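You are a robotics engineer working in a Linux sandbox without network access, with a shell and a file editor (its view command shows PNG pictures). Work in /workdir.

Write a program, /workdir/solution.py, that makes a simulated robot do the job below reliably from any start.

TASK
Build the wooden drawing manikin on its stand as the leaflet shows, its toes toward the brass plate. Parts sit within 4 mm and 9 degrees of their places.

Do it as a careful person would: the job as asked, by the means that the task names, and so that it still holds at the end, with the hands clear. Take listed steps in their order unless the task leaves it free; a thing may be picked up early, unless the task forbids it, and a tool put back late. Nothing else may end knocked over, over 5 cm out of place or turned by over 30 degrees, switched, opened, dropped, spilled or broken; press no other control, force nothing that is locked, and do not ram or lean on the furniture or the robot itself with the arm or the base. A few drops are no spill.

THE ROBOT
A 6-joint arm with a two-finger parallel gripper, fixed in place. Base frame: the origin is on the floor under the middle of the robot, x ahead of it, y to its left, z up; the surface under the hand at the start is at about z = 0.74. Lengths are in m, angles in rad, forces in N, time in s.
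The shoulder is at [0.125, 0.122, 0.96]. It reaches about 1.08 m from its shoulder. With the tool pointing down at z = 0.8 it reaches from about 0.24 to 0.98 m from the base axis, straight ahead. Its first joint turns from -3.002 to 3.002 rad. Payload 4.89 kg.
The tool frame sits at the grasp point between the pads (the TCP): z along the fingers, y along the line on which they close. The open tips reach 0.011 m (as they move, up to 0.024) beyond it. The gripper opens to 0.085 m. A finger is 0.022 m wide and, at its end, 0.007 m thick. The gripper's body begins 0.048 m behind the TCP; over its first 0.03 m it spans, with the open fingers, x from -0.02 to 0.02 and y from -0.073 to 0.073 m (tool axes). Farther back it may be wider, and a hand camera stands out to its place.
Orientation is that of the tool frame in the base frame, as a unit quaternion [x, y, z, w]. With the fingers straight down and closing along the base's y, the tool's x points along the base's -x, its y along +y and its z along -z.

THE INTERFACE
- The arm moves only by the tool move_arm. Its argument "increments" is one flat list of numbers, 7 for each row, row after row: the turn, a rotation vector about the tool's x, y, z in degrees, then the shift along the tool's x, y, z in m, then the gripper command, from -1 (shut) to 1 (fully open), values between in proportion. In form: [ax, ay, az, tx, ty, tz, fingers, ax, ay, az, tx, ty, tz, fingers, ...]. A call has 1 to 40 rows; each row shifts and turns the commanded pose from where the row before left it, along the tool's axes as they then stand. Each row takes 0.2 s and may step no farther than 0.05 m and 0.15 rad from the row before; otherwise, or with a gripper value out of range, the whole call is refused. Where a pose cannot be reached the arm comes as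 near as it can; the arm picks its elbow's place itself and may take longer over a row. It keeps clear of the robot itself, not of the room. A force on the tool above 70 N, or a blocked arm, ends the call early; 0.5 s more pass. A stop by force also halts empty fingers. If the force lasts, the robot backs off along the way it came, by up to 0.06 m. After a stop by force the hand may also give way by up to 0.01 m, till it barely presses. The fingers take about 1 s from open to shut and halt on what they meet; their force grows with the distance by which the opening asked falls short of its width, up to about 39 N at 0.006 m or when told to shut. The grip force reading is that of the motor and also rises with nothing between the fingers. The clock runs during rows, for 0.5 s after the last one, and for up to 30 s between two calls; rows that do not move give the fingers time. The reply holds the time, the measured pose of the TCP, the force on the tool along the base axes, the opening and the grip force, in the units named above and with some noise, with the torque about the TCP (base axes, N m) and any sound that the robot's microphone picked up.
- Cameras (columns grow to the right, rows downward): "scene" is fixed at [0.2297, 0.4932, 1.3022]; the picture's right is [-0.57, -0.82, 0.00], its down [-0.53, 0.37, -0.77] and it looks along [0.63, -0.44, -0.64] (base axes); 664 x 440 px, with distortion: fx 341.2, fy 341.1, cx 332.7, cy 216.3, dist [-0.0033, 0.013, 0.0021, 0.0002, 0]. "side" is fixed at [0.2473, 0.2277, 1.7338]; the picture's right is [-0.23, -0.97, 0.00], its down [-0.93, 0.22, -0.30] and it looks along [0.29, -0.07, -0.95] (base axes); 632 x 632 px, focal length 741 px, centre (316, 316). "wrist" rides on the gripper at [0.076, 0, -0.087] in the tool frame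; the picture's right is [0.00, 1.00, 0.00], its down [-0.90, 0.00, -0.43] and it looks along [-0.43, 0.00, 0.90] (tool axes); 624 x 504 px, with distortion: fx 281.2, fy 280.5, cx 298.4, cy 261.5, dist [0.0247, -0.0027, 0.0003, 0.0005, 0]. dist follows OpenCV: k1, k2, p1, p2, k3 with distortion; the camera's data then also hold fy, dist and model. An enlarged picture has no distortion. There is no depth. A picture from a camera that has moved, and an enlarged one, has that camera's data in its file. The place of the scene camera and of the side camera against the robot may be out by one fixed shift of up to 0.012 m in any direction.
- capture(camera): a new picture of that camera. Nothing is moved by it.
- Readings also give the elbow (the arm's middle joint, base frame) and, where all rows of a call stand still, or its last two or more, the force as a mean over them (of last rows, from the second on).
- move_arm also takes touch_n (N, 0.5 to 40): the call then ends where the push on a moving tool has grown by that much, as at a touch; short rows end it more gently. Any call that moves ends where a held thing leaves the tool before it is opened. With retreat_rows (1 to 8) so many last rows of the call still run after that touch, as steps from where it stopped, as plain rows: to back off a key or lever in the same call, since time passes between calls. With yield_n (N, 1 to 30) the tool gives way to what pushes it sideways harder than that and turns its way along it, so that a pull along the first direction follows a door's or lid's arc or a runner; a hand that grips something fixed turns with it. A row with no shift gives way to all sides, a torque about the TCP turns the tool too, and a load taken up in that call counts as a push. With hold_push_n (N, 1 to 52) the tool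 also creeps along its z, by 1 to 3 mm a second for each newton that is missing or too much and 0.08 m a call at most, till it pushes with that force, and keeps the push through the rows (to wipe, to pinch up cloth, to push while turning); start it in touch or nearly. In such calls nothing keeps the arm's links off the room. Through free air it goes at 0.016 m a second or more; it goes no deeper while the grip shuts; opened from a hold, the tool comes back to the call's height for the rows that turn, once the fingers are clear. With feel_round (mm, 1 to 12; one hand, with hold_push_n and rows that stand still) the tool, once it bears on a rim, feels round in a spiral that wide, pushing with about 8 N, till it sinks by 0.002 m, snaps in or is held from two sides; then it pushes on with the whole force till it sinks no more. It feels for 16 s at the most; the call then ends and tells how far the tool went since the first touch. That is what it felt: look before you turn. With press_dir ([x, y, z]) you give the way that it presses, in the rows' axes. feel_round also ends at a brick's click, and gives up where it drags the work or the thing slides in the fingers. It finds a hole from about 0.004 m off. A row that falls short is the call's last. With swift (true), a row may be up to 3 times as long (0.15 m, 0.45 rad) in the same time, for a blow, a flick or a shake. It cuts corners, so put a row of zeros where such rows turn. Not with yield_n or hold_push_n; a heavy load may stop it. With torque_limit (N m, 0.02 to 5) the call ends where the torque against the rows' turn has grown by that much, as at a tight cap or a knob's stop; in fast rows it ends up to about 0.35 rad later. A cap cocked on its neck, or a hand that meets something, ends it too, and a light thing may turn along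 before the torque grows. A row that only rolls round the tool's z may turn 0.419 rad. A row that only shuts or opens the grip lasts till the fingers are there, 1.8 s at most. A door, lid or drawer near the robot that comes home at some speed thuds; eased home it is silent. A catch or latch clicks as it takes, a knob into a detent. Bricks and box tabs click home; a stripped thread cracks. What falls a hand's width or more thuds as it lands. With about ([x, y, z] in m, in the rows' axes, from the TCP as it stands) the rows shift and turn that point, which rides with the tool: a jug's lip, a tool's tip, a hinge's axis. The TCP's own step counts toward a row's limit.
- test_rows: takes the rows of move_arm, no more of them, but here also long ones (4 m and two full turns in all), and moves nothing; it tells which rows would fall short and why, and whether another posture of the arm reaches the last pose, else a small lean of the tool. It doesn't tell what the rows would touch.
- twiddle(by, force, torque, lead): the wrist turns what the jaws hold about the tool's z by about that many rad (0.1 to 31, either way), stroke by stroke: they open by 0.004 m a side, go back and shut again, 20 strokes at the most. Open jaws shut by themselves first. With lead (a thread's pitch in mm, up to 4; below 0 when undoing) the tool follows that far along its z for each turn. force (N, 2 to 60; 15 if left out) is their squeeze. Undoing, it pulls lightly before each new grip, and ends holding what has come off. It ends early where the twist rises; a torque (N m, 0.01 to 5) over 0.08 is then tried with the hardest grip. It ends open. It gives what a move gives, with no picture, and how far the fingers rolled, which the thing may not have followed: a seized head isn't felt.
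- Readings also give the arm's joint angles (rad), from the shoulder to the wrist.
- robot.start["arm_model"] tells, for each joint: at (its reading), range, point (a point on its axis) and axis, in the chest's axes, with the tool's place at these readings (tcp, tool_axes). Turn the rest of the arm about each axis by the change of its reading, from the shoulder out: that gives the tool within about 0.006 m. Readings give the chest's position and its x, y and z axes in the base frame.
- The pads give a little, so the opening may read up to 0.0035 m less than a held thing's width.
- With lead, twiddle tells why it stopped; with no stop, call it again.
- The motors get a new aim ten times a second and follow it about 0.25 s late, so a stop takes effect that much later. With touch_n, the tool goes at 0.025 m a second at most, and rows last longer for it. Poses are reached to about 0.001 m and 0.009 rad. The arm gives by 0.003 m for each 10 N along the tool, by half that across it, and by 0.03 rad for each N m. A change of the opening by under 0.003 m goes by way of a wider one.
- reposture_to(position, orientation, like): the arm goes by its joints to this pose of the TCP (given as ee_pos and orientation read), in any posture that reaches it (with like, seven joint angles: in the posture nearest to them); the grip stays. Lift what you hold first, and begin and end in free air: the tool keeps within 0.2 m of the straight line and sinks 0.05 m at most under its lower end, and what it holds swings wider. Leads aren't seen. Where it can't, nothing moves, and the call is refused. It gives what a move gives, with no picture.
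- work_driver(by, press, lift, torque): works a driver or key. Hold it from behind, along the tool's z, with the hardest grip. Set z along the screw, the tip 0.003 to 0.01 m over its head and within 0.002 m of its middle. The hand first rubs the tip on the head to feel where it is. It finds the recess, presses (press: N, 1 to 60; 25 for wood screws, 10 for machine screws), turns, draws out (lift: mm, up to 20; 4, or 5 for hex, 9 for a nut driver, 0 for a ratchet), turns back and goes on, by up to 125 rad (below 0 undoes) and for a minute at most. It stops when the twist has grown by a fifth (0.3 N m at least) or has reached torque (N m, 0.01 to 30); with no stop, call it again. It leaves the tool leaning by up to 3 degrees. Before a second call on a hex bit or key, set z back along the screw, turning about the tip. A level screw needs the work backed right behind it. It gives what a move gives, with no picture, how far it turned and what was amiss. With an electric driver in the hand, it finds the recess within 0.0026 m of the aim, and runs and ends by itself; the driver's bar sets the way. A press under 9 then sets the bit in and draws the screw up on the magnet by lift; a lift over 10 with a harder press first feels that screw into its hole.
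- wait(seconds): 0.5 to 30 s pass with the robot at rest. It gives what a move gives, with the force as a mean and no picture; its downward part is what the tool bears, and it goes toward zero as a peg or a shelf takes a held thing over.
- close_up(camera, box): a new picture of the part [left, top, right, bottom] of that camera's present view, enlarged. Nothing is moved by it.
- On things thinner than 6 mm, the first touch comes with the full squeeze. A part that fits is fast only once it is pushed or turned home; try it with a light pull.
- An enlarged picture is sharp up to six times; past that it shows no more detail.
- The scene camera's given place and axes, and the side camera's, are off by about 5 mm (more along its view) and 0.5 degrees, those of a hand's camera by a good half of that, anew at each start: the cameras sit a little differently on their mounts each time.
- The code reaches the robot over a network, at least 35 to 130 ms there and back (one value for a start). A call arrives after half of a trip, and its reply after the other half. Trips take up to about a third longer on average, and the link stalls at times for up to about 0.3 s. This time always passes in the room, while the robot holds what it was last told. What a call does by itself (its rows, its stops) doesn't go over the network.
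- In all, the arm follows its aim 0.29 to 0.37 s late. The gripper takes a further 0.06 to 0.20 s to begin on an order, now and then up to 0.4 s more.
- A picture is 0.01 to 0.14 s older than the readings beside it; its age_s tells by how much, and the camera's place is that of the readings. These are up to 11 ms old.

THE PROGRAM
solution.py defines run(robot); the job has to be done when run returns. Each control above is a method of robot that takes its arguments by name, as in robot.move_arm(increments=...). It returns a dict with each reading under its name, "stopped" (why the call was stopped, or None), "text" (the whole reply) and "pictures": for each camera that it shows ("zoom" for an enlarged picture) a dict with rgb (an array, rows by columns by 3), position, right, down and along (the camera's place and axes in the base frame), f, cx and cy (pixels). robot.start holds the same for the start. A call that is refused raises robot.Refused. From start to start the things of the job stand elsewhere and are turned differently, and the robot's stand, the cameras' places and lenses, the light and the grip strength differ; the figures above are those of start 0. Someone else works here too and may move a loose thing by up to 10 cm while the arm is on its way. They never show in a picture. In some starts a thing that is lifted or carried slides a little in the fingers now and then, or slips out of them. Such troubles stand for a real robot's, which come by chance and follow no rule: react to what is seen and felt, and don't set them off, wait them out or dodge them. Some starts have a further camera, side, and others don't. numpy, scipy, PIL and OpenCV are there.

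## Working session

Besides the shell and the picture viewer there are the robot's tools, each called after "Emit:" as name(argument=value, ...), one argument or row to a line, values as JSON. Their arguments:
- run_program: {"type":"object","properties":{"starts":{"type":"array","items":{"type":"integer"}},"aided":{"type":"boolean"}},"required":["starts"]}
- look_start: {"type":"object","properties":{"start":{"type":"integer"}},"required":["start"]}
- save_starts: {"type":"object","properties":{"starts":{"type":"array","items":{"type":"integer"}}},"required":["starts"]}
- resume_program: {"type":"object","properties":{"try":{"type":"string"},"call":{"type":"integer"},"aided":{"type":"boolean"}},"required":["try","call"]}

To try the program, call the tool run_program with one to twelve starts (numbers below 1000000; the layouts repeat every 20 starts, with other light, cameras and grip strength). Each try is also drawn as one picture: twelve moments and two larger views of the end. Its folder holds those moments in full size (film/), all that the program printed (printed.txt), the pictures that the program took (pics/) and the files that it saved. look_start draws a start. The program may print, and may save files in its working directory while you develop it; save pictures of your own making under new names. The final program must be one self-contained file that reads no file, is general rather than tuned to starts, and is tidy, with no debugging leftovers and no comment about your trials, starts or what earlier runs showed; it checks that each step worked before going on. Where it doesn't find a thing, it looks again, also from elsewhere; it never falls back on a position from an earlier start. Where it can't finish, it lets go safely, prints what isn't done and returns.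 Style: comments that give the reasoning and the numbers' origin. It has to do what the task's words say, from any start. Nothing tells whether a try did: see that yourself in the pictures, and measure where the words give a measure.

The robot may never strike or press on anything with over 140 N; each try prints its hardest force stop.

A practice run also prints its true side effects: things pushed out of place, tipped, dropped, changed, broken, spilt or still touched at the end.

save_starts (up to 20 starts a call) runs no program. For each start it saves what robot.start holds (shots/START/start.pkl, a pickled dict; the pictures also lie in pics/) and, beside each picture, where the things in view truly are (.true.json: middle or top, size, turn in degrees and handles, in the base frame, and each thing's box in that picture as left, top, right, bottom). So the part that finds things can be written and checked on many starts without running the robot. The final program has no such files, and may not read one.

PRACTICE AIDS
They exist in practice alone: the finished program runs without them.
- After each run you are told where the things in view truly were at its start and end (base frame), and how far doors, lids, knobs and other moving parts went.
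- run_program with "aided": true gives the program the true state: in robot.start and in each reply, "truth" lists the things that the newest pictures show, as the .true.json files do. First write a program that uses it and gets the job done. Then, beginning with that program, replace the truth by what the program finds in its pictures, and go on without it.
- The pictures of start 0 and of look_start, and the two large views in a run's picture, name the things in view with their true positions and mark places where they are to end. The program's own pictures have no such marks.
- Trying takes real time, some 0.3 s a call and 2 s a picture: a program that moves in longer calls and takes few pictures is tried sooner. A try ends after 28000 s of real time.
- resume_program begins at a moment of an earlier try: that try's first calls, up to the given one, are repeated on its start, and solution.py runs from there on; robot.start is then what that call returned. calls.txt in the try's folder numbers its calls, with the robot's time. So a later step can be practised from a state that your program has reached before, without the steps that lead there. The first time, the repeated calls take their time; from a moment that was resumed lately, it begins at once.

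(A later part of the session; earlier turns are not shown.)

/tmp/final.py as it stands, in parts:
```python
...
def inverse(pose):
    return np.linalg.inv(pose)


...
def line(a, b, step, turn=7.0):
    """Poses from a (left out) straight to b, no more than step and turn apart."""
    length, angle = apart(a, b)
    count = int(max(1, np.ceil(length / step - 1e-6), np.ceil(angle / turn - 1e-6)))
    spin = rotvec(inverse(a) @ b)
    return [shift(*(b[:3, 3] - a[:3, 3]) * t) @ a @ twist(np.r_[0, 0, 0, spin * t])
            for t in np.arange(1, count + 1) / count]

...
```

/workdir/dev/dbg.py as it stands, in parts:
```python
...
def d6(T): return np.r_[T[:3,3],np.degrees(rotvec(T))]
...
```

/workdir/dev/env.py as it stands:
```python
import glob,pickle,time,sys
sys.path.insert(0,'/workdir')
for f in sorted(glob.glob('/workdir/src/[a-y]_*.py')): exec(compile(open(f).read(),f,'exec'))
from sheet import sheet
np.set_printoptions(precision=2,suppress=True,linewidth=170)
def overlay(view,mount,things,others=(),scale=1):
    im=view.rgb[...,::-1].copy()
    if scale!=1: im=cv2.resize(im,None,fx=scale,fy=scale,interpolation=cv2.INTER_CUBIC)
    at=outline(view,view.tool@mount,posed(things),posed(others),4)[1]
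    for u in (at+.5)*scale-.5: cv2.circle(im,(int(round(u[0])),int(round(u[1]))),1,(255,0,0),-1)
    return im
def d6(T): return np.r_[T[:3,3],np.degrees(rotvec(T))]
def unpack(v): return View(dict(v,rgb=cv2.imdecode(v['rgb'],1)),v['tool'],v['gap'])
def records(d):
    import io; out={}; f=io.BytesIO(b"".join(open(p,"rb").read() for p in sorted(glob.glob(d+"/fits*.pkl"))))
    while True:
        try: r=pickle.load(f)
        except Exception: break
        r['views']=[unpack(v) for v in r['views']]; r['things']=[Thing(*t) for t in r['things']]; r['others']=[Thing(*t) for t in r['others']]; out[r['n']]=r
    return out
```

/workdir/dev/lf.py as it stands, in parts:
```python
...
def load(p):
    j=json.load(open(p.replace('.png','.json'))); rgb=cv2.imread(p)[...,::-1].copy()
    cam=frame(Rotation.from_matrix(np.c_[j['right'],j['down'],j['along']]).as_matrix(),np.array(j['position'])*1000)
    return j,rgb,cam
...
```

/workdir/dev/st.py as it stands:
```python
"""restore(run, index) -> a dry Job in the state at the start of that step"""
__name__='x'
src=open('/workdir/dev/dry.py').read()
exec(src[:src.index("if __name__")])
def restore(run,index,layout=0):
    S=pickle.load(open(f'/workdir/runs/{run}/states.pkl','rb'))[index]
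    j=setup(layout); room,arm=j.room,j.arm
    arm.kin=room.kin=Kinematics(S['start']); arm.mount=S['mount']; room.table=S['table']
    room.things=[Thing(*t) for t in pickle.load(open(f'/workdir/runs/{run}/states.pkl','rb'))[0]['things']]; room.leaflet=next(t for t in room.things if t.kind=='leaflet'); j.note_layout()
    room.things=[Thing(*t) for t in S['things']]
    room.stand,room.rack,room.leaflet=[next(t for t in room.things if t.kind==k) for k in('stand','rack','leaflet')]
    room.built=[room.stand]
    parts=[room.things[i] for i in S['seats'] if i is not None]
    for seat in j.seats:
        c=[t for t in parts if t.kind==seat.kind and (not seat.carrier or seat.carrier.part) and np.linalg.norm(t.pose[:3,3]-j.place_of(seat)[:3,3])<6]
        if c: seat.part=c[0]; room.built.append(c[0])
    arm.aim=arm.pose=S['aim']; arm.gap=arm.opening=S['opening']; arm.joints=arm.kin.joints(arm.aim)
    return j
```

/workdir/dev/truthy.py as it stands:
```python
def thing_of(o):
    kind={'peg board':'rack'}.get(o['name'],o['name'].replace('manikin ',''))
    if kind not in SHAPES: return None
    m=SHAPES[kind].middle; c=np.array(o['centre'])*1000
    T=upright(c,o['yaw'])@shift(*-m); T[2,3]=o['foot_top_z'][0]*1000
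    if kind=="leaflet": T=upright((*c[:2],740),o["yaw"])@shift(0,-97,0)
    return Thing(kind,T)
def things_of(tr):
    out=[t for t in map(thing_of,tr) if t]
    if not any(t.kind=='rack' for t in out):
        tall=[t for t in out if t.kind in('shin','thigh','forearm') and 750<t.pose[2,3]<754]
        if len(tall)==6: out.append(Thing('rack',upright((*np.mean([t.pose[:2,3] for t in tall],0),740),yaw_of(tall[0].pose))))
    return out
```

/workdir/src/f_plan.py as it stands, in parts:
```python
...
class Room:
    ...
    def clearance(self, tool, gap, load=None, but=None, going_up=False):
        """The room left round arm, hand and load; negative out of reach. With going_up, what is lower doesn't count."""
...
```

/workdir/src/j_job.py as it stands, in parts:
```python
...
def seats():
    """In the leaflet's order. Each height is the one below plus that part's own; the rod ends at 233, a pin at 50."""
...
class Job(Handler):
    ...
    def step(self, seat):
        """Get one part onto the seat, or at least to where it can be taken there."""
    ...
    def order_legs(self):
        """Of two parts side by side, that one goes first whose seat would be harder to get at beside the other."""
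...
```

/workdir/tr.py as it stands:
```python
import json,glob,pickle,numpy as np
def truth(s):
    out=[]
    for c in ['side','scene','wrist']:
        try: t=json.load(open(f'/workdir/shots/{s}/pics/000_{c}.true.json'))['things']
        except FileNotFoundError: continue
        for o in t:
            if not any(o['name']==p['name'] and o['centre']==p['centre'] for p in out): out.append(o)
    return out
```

Emit:
run_program(
  starts=[260,262,270,271,273,275],
  aided=true,
)

```text
start 260: the program ran to its end; ended at 306 s after 206 calls; force stops 1, the hardest at 70 N; side effects: mk plinth is still touched; picture: runs/031_start260/film.png
truly, at the start (base frame, m): manikin stand middle [0.497, 0.17, 0.856], turned -88.0 degrees; manikin foot middle [0.431, 0.043, 0.75], turned 51.0 degrees; manikin foot middle [0.324, 0.052, 0.75], turned 55.0 degrees; manikin shin middle [0.551, 0.36, 0.786], turned -106.0 degrees; manikin shin middle [0.652, 0.456, 0.786], turned -106.0 degrees; manikin thigh middle [0.635, 0.399, 0.787], turned -106.0 degrees; manikin thigh middle [0.619, 0.341, 0.787], turned -106.0 degrees; manikin pelvis middle [0.523, -0.206, 0.754], turned -27.0 degrees; manikin waist ball middle [0.625, -0.061, 0.749], turned 112.0 degrees; manikin chest middle [0.616, 0.098, 0.773], turned -76.0 degrees; manikin head middle [0.551, -0.002, 0.76], turned 165.0 degrees; manikin upper arm middle [0.49, -0.069, 0.752], turned -86.0 degrees; manikin forearm middle [0.584, 0.476, 0.784], turned -106.0 degrees; manikin upper arm middle [0.35, -0.089, 0.752], turned -107.0 degrees; manikin forearm middle [0.568, 0.418, 0.784], turned -106.0 degrees; peg board middle [0.601, 0.408, 0.749], turned -106.0 degrees
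truly, at the end (base frame, m): manikin stand middle [0.45, -0.094, 1.014], turned -63.0 degrees; manikin foot middle [0.418, -0.06, 0.75], turned 63.0 degrees; manikin foot middle [0.375, 0.173, 0.75], turned 65.0 degrees; manikin shin middle [0.551, 0.36, 0.786], turned -106.0 degrees; manikin shin middle [0.652, 0.456, 0.786], turned -106.0 degrees; manikin thigh middle [0.635, 0.399, 0.787], turned -106.0 degrees; manikin thigh middle [0.619, 0.341, 0.787], turned -106.0 degrees; manikin pelvis middle [0.523, -0.206, 0.754], turned -27.0 degrees; manikin waist ball middle [0.625, -0.061, 0.749], turned 112.0 degrees; manikin chest middle [0.616, 0.098, 0.773], turned -78.0 degrees; manikin head middle [0.551, -0.002, 0.76], turned 165.0 degrees; manikin upper arm middle [0.492, -0.076, 0.752], turned -86.0 degrees; manikin forearm middle [0.584, 0.476, 0.784], turned -106.0 degrees; manikin upper arm middle [0.35, -0.089, 0.752], turned -107.0 degrees; manikin forearm middle [0.568, 0.418, 0.784], turned -106.0 degrees; leaflet middle [0.789, -0.052, 0.873], turned -93.0 degrees
Trying again: the arm did not arrive (stopped in row 18: the force on the tool passed its limit at 70 N (the readings are from after the stop); the commanded pose is now the measured one).
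Trying again: the foot slipped out of the fingers.
stopped the stand is not to be found

start 262: the program ran to its end; ended at 1166 s after 717 calls; force stops 0; side effects: none; picture: runs/031_start262/film.png
truly, at the start (base frame, m): manikin stand middle [0.632, -0.243, 0.856], turned 179.0 degrees; manikin foot middle [0.662, 0.0, 0.75], turned -173.0 degrees; manikin foot middle [0.758, -0.046, 0.75], turned -58.0 degrees; manikin shin middle [0.798, -0.19, 0.786], turned -121.0 degrees; manikin shin middle [0.919, -0.122, 0.786], turned -121.0 degrees; manikin thigh middle [0.888, -0.174, 0.787], turned -121.0 degrees; manikin thigh middle [0.858, -0.225, 0.787], turned -121.0 degrees; manikin pelvis middle [0.796, -0.309, 0.754], turned -37.0 degrees; manikin waist ball middle [0.426, -0.244, 0.749], turned -98.0 degrees; manikin chest middle [0.529, -0.4, 0.773], turned -151.0 degrees; manikin head middle [0.542, -0.511, 0.76], turned 6.0 degrees; manikin upper arm middle [0.486, -0.13, 0.752], turned -141.0 degrees; manikin forearm middle [0.859, -0.086, 0.784], turned -121.0 degrees; manikin upper arm middle [0.414, -0.402, 0.752], turned -158.0 degrees; manikin forearm middle [0.828, -0.138, 0.784], turned -121.0 degrees
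truly, at the end (base frame, m): manikin stand middle [0.632, -0.243, 0.856], turned 179.0 degrees; manikin foot middle [0.616, -0.237, 0.77], turned 179.0 degrees; manikin foot middle [0.648, -0.238, 0.77], turned 180.0 degrees; manikin shin middle [0.616, -0.249, 0.814], turned -111.0 degrees; manikin shin middle [0.648, -0.249, 0.814], turned 131.0 degrees; manikin thigh middle [0.648, -0.249, 0.873], turned -27.0 degrees; manikin thigh middle [0.616, -0.249, 0.873], turned 165.0 degrees; manikin pelvis middle [0.632, -0.249, 0.912], turned -1.0 degrees; manikin waist ball middle [0.631, -0.249, 0.935], turned -1.0 degrees; manikin chest middle [0.631, -0.249, 0.977], turned 179.0 degrees; manikin head middle [0.632, -0.249, 1.02], turned 50.0 degrees; manikin upper arm middle [0.564, -0.248, 0.99], turned 179.0 degrees; manikin forearm middle [0.534, -0.249, 1.022], turned 177.0 degrees; manikin upper arm middle [0.699, -0.25, 0.989], turned -1.0 degrees; manikin forearm middle [0.728, -0.25, 1.022], turned 180.0 degrees
Trying again: the foot was not caught between the fingers.

start 270: the program ran to its end; ended at 965 s after 582 calls; force stops 0; side effects: none; picture: runs/031_start270/film.png
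truly, at the start (base frame, m): manikin stand middle [0.578, -0.27, 0.856], turned -71.0 degrees; manikin foot middle [0.618, -0.415, 0.75], turned -8.0 degrees; manikin foot middle [0.91, -0.291, 0.75], turned -85.0 degrees; manikin shin middle [0.735, -0.203, 0.786], turned -111.0 degrees; manikin shin middle [0.844, -0.117, 0.786], turned -111.0 degrees; manikin thigh middle [0.822, -0.172, 0.787], turned -111.0 degrees; manikin thigh middle [0.801, -0.228, 0.787], turned -111.0 degrees; manikin pelvis middle [0.47, -0.63, 0.754], turned 53.0 degrees; manikin waist ball middle [0.345, -0.587, 0.749], turned -55.0 degrees; manikin chest middle [0.544, -0.474, 0.773], turned -100.0 degrees; manikin head middle [0.288, -0.489, 0.76], turned -123.0 degrees; manikin upper arm middle [0.419, -0.329, 0.752], turned -170.0 degrees; manikin forearm middle [0.779, -0.091, 0.784], turned -111.0 degrees; manikin upper arm middle [0.448, -0.553, 0.752], turned -159.0 degrees; manikin forearm middle [0.757, -0.147, 0.784], turned -111.0 degrees
truly, at the end (base frame, m): manikin stand middle [0.578, -0.27, 0.856], turned -70.0 degrees; manikin foot middle [0.578, -0.287, 0.77], turned -70.0 degrees; manikin foot middle [0.567, -0.257, 0.77], turned -70.0 degrees; manikin shin middle [0.589, -0.283, 0.814], turned -115.0 degrees; manikin shin middle [0.578, -0.253, 0.814], turned -55.0 degrees; manikin thigh middle [0.578, -0.253, 0.873], turned -137.0 degrees; manikin thigh middle [0.589, -0.284, 0.873], turned -89.0 degrees; manikin pelvis middle [0.583, -0.268, 0.912], turned 110.0 degrees; manikin waist ball middle [0.584, -0.268, 0.935], turned -70.0 degrees; manikin chest middle [0.584, -0.268, 0.977], turned -70.0 degrees; manikin head middle [0.584, -0.268, 1.02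], turned -90.0 degrees; manikin upper arm middle [0.561, -0.205, 0.989], turned 110.0 degrees; manikin forearm middle [0.616, -0.359, 1.022], turned -70.0 degrees; manikin upper arm middle [0.606, -0.332, 0.989], turned -70.0 degrees; manikin forearm middle [0.552, -0.177, 1.022], turned -69.0 degrees

start 271: the program ran to its end; ended at 1013 s after 599 calls; force stops 0; side effects: none; picture: runs/031_start271/film.png
truly, at the start (base frame, m): manikin stand middle [0.591, -0.281, 0.856], turned 107.0 degrees; manikin foot middle [0.739, -0.406, 0.75], turned 112.0 degrees; manikin foot middle [0.603, -0.024, 0.75], turned 172.0 degrees; manikin shin middle [0.757, -0.155, 0.786], turned -147.0 degrees; manikin shin middle [0.896, -0.149, 0.786], turned -147.0 degrees; manikin thigh middle [0.846, -0.181, 0.787], turned -147.0 degrees; manikin thigh middle [0.795, -0.214, 0.787], turned -147.0 degrees; manikin pelvis middle [0.403, -0.252, 0.754], turned -18.0 degrees; manikin waist ball middle [0.549, -0.434, 0.749], turned 38.0 degrees; manikin chest middle [0.669, -0.389, 0.773], turned -132.0 degrees; manikin head middle [0.67, -0.481, 0.76], turned -33.0 degrees; manikin upper arm middle [0.445, -0.373, 0.752], turned -117.0 degrees; manikin forearm middle [0.858, -0.09, 0.784], turned -147.0 degrees; manikin upper arm middle [0.362, -0.353, 0.752], turned -100.0 degrees; manikin forearm middle [0.808, -0.122, 0.784], turned -147.0 degrees
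truly, at the end (base frame, m): manikin stand middle [0.59, -0.281, 0.856], turned 107.0 degrees; manikin foot middle [0.591, -0.264, 0.77], turned 106.0 degrees; manikin foot middle [0.6, -0.295, 0.77], turned 107.0 degrees; manikin shin middle [0.589, -0.298, 0.814], turned -128.0 degrees; manikin shin middle [0.58, -0.267, 0.814], turned -128.0 degrees; manikin thigh middle [0.589, -0.298, 0.873], turned -127.0 degrees; manikin thigh middle [0.58, -0.267, 0.873], turned 69.0 degrees; manikin pelvis middle [0.585, -0.283, 0.912], turned -73.0 degrees; manikin waist ball middle [0.585, -0.283, 0.935], turned 107.0 degrees; manikin chest middle [0.585, -0.283, 0.977], turned -73.0 degrees; manikin head middle [0.585, -0.283, 1.02], turned -4.0 degrees; manikin upper arm middle [0.604, -0.347, 0.989], turned -73.0 degrees; manikin forearm middle [0.612, -0.375, 1.022], turned 107.0 degrees; manikin upper arm middle [0.565, -0.218, 0.989], turned 107.0 degrees; manikin forearm middle [0.556, -0.19, 1.022], turned -73.0 degrees

start 273: the program ran to its end; ended at 982 s after 590 calls; force stops 0; side effects: none; picture: runs/031_start273/film.png
truly, at the start (base frame, m): manikin stand middle [0.471, -0.451, 0.856], turned 58.0 degrees; manikin foot middle [0.484, -0.204, 0.75], turned -132.0 degrees; manikin foot middle [0.241, -0.312, 0.75], turned 16.0 degrees; manikin shin middle [0.647, -0.29, 0.786], turned -122.0 degrees; manikin shin middle [0.771, -0.226, 0.786], turned -122.0 degrees; manikin thigh middle [0.739, -0.277, 0.787], turned -122.0 degrees; manikin thigh middle [0.707, -0.327, 0.787], turned -122.0 degrees; manikin pelvis middle [0.302, -0.562, 0.754], turned 34.0 degrees; manikin waist ball middle [0.423, -0.253, 0.749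], turned 52.0 degrees; manikin chest middle [0.617, -0.528, 0.773], turned -47.0 degrees; manikin head middle [0.344, -0.671, 0.76], turned -136.0 degrees; manikin upper arm middle [0.365, -0.308, 0.752], turned -166.0 degrees; manikin forearm middle [0.711, -0.188, 0.784], turned -122.0 degrees; manikin upper arm middle [0.175, -0.45, 0.752], turned -139.0 degrees; manikin forearm middle [0.679, -0.239, 0.784], turned -122.0 degrees; head rail middle [0.838, 0.223, 0.746], turned -134.0 degrees
truly, at the end (base frame, m): manikin stand middle [0.446, -0.406, 0.856], turned 59.0 degrees; manikin foot middle [0.442, -0.423, 0.77], turned 59.0 degrees; manikin foot middle [0.459, -0.395, 0.77], turned 59.0 degrees; manikin shin middle [0.432, -0.417, 0.814], turned -69.0 degrees; manikin shin middle [0.449, -0.389, 0.814], turned -105.0 degrees; manikin thigh middle [0.449, -0.389, 0.873], turned -92.0 degrees; manikin thigh middle [0.432, -0.417, 0.873], turned -138.0 degrees; manikin pelvis middle [0.441, -0.403, 0.912], turned 59.0 degrees; manikin waist ball middle [0.441, -0.403, 0.935], turned 59.0 degrees; manikin chest middle [0.441, -0.403, 0.977], turned -121.0 degrees; manikin head middle [0.441, -0.403, 1.02], turned -148.0 degrees; manikin upper arm middle [0.475, -0.345, 0.989], turned 59.0 degrees; manikin forearm middle [0.391, -0.486, 1.022], turned -120.0 degrees; manikin upper arm middle [0.406, -0.461, 0.989], turned -121.0 degrees; manikin forearm middle [0.49, -0.32, 1.022], turned -118.0 degrees

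start 275: the program ran to its end; ended at 981 s after 560 calls; force stops 0; side effects: none; picture: runs/031_start275/film.png
truly, at the start (base frame, m): manikin stand middle [0.504, -0.382, 0.856], turned -121.0 degrees; manikin foot middle [0.592, -0.223, 0.75], turned 102.0 degrees; manikin foot middle [0.503, -0.143, 0.75], turned 6.0 degrees; manikin shin middle [0.647, -0.304, 0.786], turned -135.0 degrees; manikin shin middle [0.781, -0.269, 0.786], turned -135.0 degrees; manikin thigh middle [0.738, -0.311, 0.787], turned -135.0 degrees; manikin thigh middle [0.696, -0.354, 0.787], turned -135.0 degrees; manikin pelvis middle [0.427, -0.238, 0.754], turned -138.0 degrees; manikin waist ball middle [0.428, -0.531, 0.749], turned 119.0 degrees; manikin chest middle [0.375, -0.447, 0.773], turned 144.0 degrees; manikin head middle [0.336, -0.57, 0.76], turned -44.0 degrees; manikin upper arm middle [0.364, -0.295, 0.752], turned -145.0 degrees; manikin forearm middle [0.732, -0.219, 0.784], turned -135.0 degrees; manikin upper arm middle [0.229, -0.411, 0.752], turned -144.0 degrees; manikin forearm middle [0.689, -0.262, 0.784], turned -135.0 degrees
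truly, at the end (base frame, m): manikin stand middle [0.504, -0.382, 0.856], turned -120.0 degrees; manikin foot middle [0.491, -0.393, 0.77], turned -121.0 degrees; manikin foot middle [0.507, -0.365, 0.77], turned -121.0 degrees; manikin shin middle [0.501, -0.399, 0.814], turned -82.0 degrees; manikin shin middle [0.517, -0.371, 0.814], turned -178.0 degrees; manikin thigh middle [0.517, -0.371, 0.873], turned 167.0 degrees; manikin thigh middle [0.5, -0.399, 0.873], turned -155.0 degrees; manikin pelvis middle [0.509, -0.385, 0.912], turned -120.0 degrees; manikin waist ball middle [0.509, -0.385, 0.935], turned 60.0 degrees; manikin chest middle [0.509, -0.385, 0.977], turned -120.0 degrees; manikin head middle [0.509, -0.385, 1.02], turned -27.0 degrees; manikin upper arm middle [0.475, -0.443, 0.989], turned -120.0 degrees; manikin forearm middle [0.558, -0.302, 1.022], turned -118.0 degrees; manikin upper arm middle [0.543, -0.327, 0.989], turned 60.0 degrees; manikin forearm middle [0.46, -0.468, 1.022], turned -121.0 degrees
Trying again: the chest is not where it was.
```

```bash
cd /workdir; grep -v "find_turn\|identify" runs/031_start260/log.txt | cut -c1-230 | tail -70
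```

```text
[25 #13] fit1 find_leaflet leaflet [ 1.68 -2.06 -0.    0.    0.   -0.18] match 1.00 worst 0.99 648 T? [ 3.31 -3.86 -1.34 -0.09  0.07  0.  ] of [0.54 0.75 0.75 0.58 0.59 0.56 1.   1.   0.54 0.54 0.61 0.61]
[25 #13] scene stand [499.3 165.2 856.5] -90 leaflet [789.91 -49.69] -93 rack [604.61 406.52 746.  ] cast [0.99 1.01 1.01]
[25 #13] MEASURE STAND
[60 #36] fit3 measure_stand stand [-1.57  0.66  0.02  0.    0.    0.78] match 0.86 worst 0.75 3278 T [-0.   0.4 -0.5] [ 1.09 -3.32 -1.21  0.08  0.01  0.13]
[60 #36] stand [497.01 169.63 856.52] -88.2 table 740.02
[60 #36] scan [605. 407.] 0 missing 14
[66 #40] fit4 scan rack [-3.76  2.05  0.    0.    0.   -1.22] match 1.00 worst 1.00 233 T?
[111 #70] scan [483. 150.] 0 missing 7
[150 #99] scan [ 469. -119.] 0 missing 1
[176 #108] ===== foot
[199 #108] take foot [323.  52. 750.] lean 0 cost 82 w 17 pitch 45 com [14.  9. 28.]
[216 #111] fit19 stand_has_moved stand [0. 0. 0. 0. 0. 0.] match 0.00 0
[217 #112]        fingers reach come_over gap 25.6 F [0.4, -0.3, -0.2] z 0.8796  
[220 #114] fit20 stand_has_moved stand [0. 0. 0. 0. 0. 0.] match 0.00 0
[221 #115] fit21 come_over foot [ 0.01 -0.36 -0.02  0.    0.    0.39] match 0.85 308 T [ 0.5  0.4 -0. ]
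[226 #118]        fingers take _ gap 16.3 F [-1.5, 0.5, 4.4] z 0.7769  
[255 #125] fit22 held foot score 0.59 gap 16.3 T [ 0.3 -0.2 -0.3]
[257 #126] fit23 stand_has_moved stand [ 0.01 -0.34 -0.    0.    0.   -0.24] match 0.88 155
[262 #127]   ! <genexpr> follow travel gap 9.6 F [-0.2, -0.4, -0.7] z 0.8754 STOP stopped in row 18: the force on the tool passed its limit at 70 N (the readings are from after the stop); the commanded pose is now the measured one
[262 #127] TROUBLE in step : the arm did not arrive (stopped in row 18: the force on the tool passed its limit at 70 N (the readings are from after the stop); the commanded pose is now the measured one)
[262 #127] UNLOAD gap 9.6 [502. 174. 875.]
[264 #128]   ! unload _ build gap 9.6 F [0.9, -0.6, 0.3] z 0.8754  {'stops so far': '1, the hardest at 70 N'}
[264 #128] TROUBLE in unload : the foot slipped out of the fingers
[264 #128] FORGET foot [491. 184. 849.]
[264 #128] ===== inspect
[264 #128] MEASURE STAND
[274 #130]   ! <genexpr> follow travel gap 9.6 F [0.0, 0.3, -6.5] z 1.2007  {'stops so far': '1, the hardest at 70 N'}
[282 #133]   ! <genexpr> follow travel gap 9.6 F [0.2, 1.5, -6.0] z 0.9457  {'stops so far': '1, the hardest at 70 N'}
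[288 #137]   ! <genexpr> follow travel gap 9.6 F [-0.5, -0.2, -6.8] z 1.0383  {'stops so far': '1, the hardest at 70 N'}
[294 #141]   ! <genexpr> follow travel gap 9.6 F [-1.7, -0.3, -7.8] z 1.0449  {'stops so far': '1, the hardest at 70 N'}
[301 #145]   ! <genexpr> follow travel gap 9.6 F [-0.2, -0.2, -7.5] z 1.0562  {'stops so far': '1, the hardest at 70 N'}
[307 #149]   ! <genexpr> follow travel gap 9.6 F [-0.8, 0.5, -6.5] z 1.0419  {'stops so far': '1, the hardest at 70 N'}
[315 #151] fit25 measure_stand stand [-0.64  0.95  0.    0.    0.   -1.69] match 0.05 worst 0.00 2264 T [117.2 -37.6 163.5] [ 0. -0.  0. -0.  0. -0.]
[325 #153]   ! <genexpr> follow travel gap 9.6 F [-0.1, -0.1, -6.3] z 1.1998  {'stops so far': '1, the hardest at 70 N'}
[331 #156]   ! <genexpr> follow travel gap 9.6 F [0.8, -0.6, -6.4] z 0.9444  {'stops so far': '1, the hardest at 70 N'}
[336 #160]   ! <genexpr> follow travel gap 9.6 F [0.0, 0.2, -6.6] z 1.0369  {'stops so far': '1, the hardest at 70 N'}
[344 #164]   ! <genexpr> follow travel gap 9.6 F [0.0, 0.0, -6.7] z 1.0573  {'stops so far': '1, the hardest at 70 N'}
[350 #168]   ! <genexpr> follow travel gap 9.6 F [-0.9, -0.3, -6.4] z 1.0415  {'stops so far': '1, the hardest at 70 N'}
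[356 #170] fit27 measure_stand stand [-4.31  4.33 -0.    0.    0.   15.04] match 0.06 worst 0.01 1871 T [-10.3 -89.4 163.5] [ 0. -0.  0. -0.  0. -0.]
[362 #172]   ! <genexpr> follow travel gap 9.6 F [0.1, -0.8, -6.6] z 1.1992  {'stops so far': '1, the hardest at 70 N'}
[373 #175]   ! <genexpr> follow travel gap 9.6 F [0.3, 0.4, -6.7] z 0.9448  {'stops so far': '1, the hardest at 70 N'}
[380 #179]   ! <genexpr> follow travel gap 9.6 F [0.9, -0.2, -5.7] z 1.0383  {'stops so far': '1, the hardest at 70 N'}
[388 #183]   ! <genexpr> follow travel gap 9.6 F [0.2, -0.3, -6.8] z 1.0569  {'stops so far': '1, the hardest at 70 N'}
[394 #187]   ! <genexpr> follow travel gap 9.6 F [0.0, -0.1, -6.4] z 1.0406  {'stops so far': '1, the hardest at 70 N'}
[401 #189] fit29 measure_stand stand [-2.47 -0.1  -0.    0.    0.    3.75] match 0.06 worst 0.01 1597 T [112.9 -53.5 161.5] [ 0. -0.  0. -0.  0. -0.]
[416 #191]   ! <genexpr> follow travel gap 9.6 F [0.4, 0.1, -6.6] z 0.9451  {'stops so far': '1, the hardest at 70 N'}
[424 #195]   ! <genexpr> follow travel gap 9.6 F [-0.3, 0.0, -6.5] z 1.036  {'stops so far': '1, the hardest at 70 N'}
[432 #199]   ! <genexpr> follow travel gap 10.0 F [0.2, -0.2, -6.4] z 1.0575  {'stops so far': '1, the hardest at 70 N'}
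[438 #203]   ! <genexpr> follow travel gap 10.0 F [-0.1, 0.4, -7.7] z 1.0423  {'stops so far': '1, the hardest at 70 N'}
[445 #205] fit31 measure_stand stand [ 0.58 -1.44  0.    0.    0.   -4.44] match 0.07 worst 0.01 1473 T [116.6 -84.6 157.5] [ 0. -0.  0. -0.  0. -0.]
[445 #205] TROUBLE in measure_stand : the stand is not to be found
```

View /workdir/runs/031_start260/film.png

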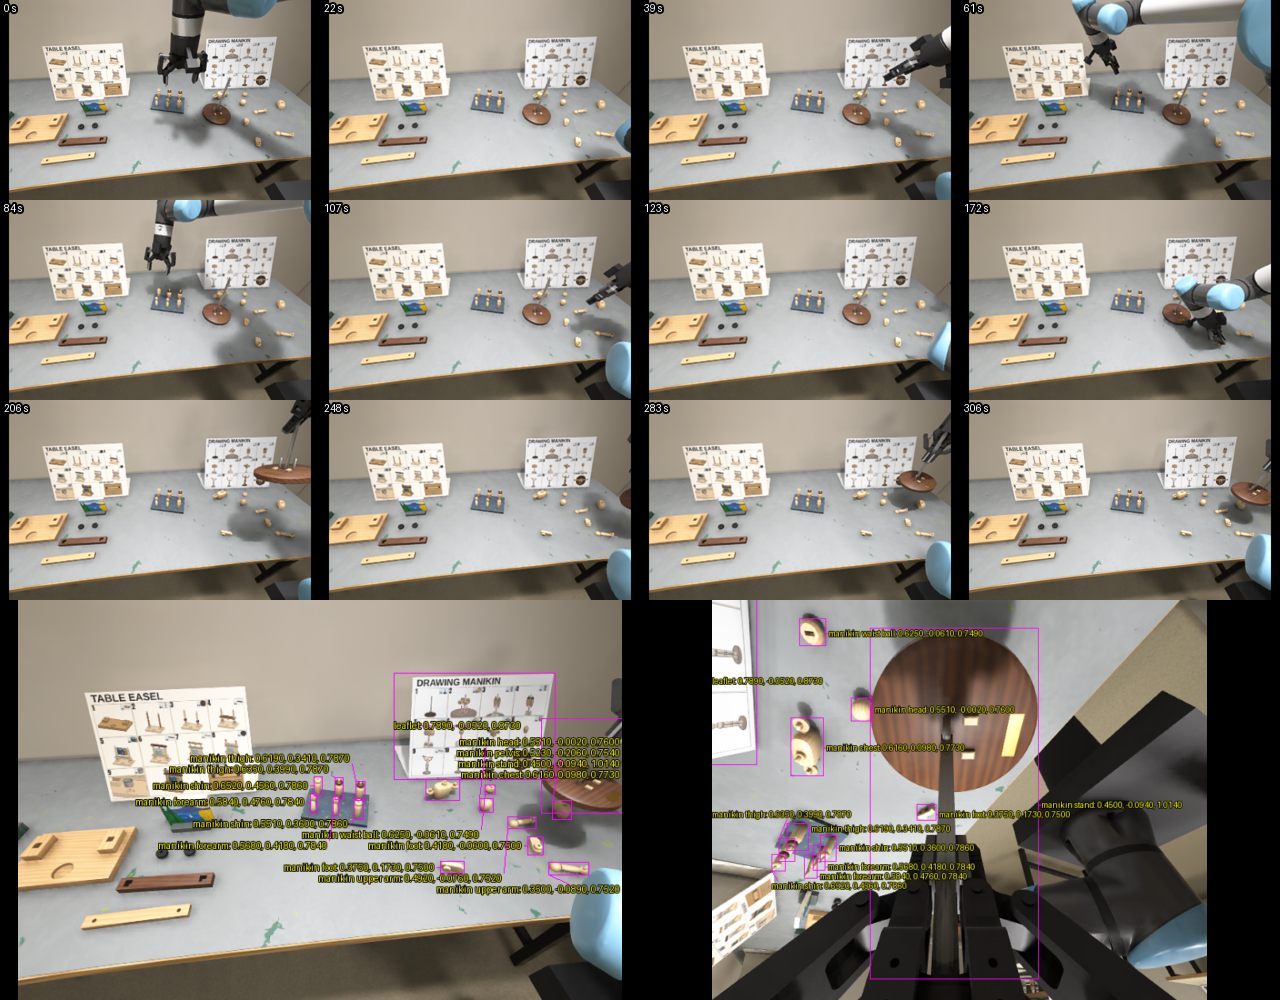

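```bash
cd /workdir; sed -n '115,131p' runs/031_start260/calls.txt | cut -c1-220; ls runs/031_start260/film | tr '\n' ' '; ls runs/031_start260/ | grep "ov_02[0-4]"; head -c 1500 dev/dry.py
```

```text
115 161.7 s close_up
116 163.1 s move_arm
117 167.9 s move_arm
118 169.4 s move_arm
119 169.6 s close_up
120 171.6 s move_arm
121 175.0 s test_rows
122 183.8 s move_arm
123 192.5 s move_arm
124 193.6 s move_arm
125 193.7 s close_up
126 194.2 s close_up
127 198.4 s move_arm
128 199.5 s wait
129 200.1 s test_rows
130 206.5 s move_arm
131 206.5 s close_up
00_0s.png 01_22s.png 02_39s.png 03_61s.png 04_84s.png 05_107s.png 06_123s.png 07_172s.png 08_206s.png 09_248s.png 10_283s.png 11_306s.png ov_020_stand_has_moved_stand.jpg
ov_021_come_over_foot.jpg
ov_022_slide_foot.jpg
ov_023_stand_has_moved_stand.jpg
ov_024_find_turn_stand.jpg
exec(open('/workdir/dev/env.py').read()); exec(open('/workdir/dev/truthy.py').read())
from tr import truth
def setup(s):
    class R: start=pickle.load(open(f'/workdir/shots/{s}/start.pkl','rb'))
    j=Job(R); room=j.room; arm=j.arm
    room.things=[t for t in things_of(truth(s))]
    room.stand,room.rack=[next(t for t in room.things if t.kind==k) for k in('stand','rack')]
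    if not any(t.kind=='leaflet' for t in room.things):
        a=unit((room.rack.middle-room.stand.middle)*(1,1,0)); b=bearing_of(a)+180+20
        room.things.append(Thing('leaflet',upright(room.stand.pose[:3,3],b)@shift(200,260,0)))
        while min(np.linalg.norm(t.middle-room.things[-1].middle) if abs(moved(inverse(room.things[-1].pose),t.middle)[0])>260 else -moved(inverse(room.things[-1].pose),t.middle)[1] for t in room.things[:-1])<70: room.things[-1].pose=room.things[-1].pose@shift(0,10,0)
    room.leaflet=min([t for t in room.things if t.kind=='leaflet'],key=lambda t:np.linalg.norm(t.middle-room.stand.middle))
    room.built=[room.stand]; j.note_layout(); j.missing=[]; j.rows=0; j.hi=[]; j.bad=[]; j.carry=0
    def follow(p,**k):
        j.rows+=len(p)+4.5; arm.aim=arm.pose=p[-1]; q=arm.kin.joints(p[-1]); arm.joints=arm.joints if q is None else q
        if j.load: j.hi.append(max((q@j.load.grip)[2,3] for q in p)-740); j.carry+=len(p)+4.5
        return False
    arm.follow=follow; arm.learn_aim=lambda:None; arm.objections=lambda p:(False,False)
    arm.picture=lambda box=None:np.linalg.norm((arm
```

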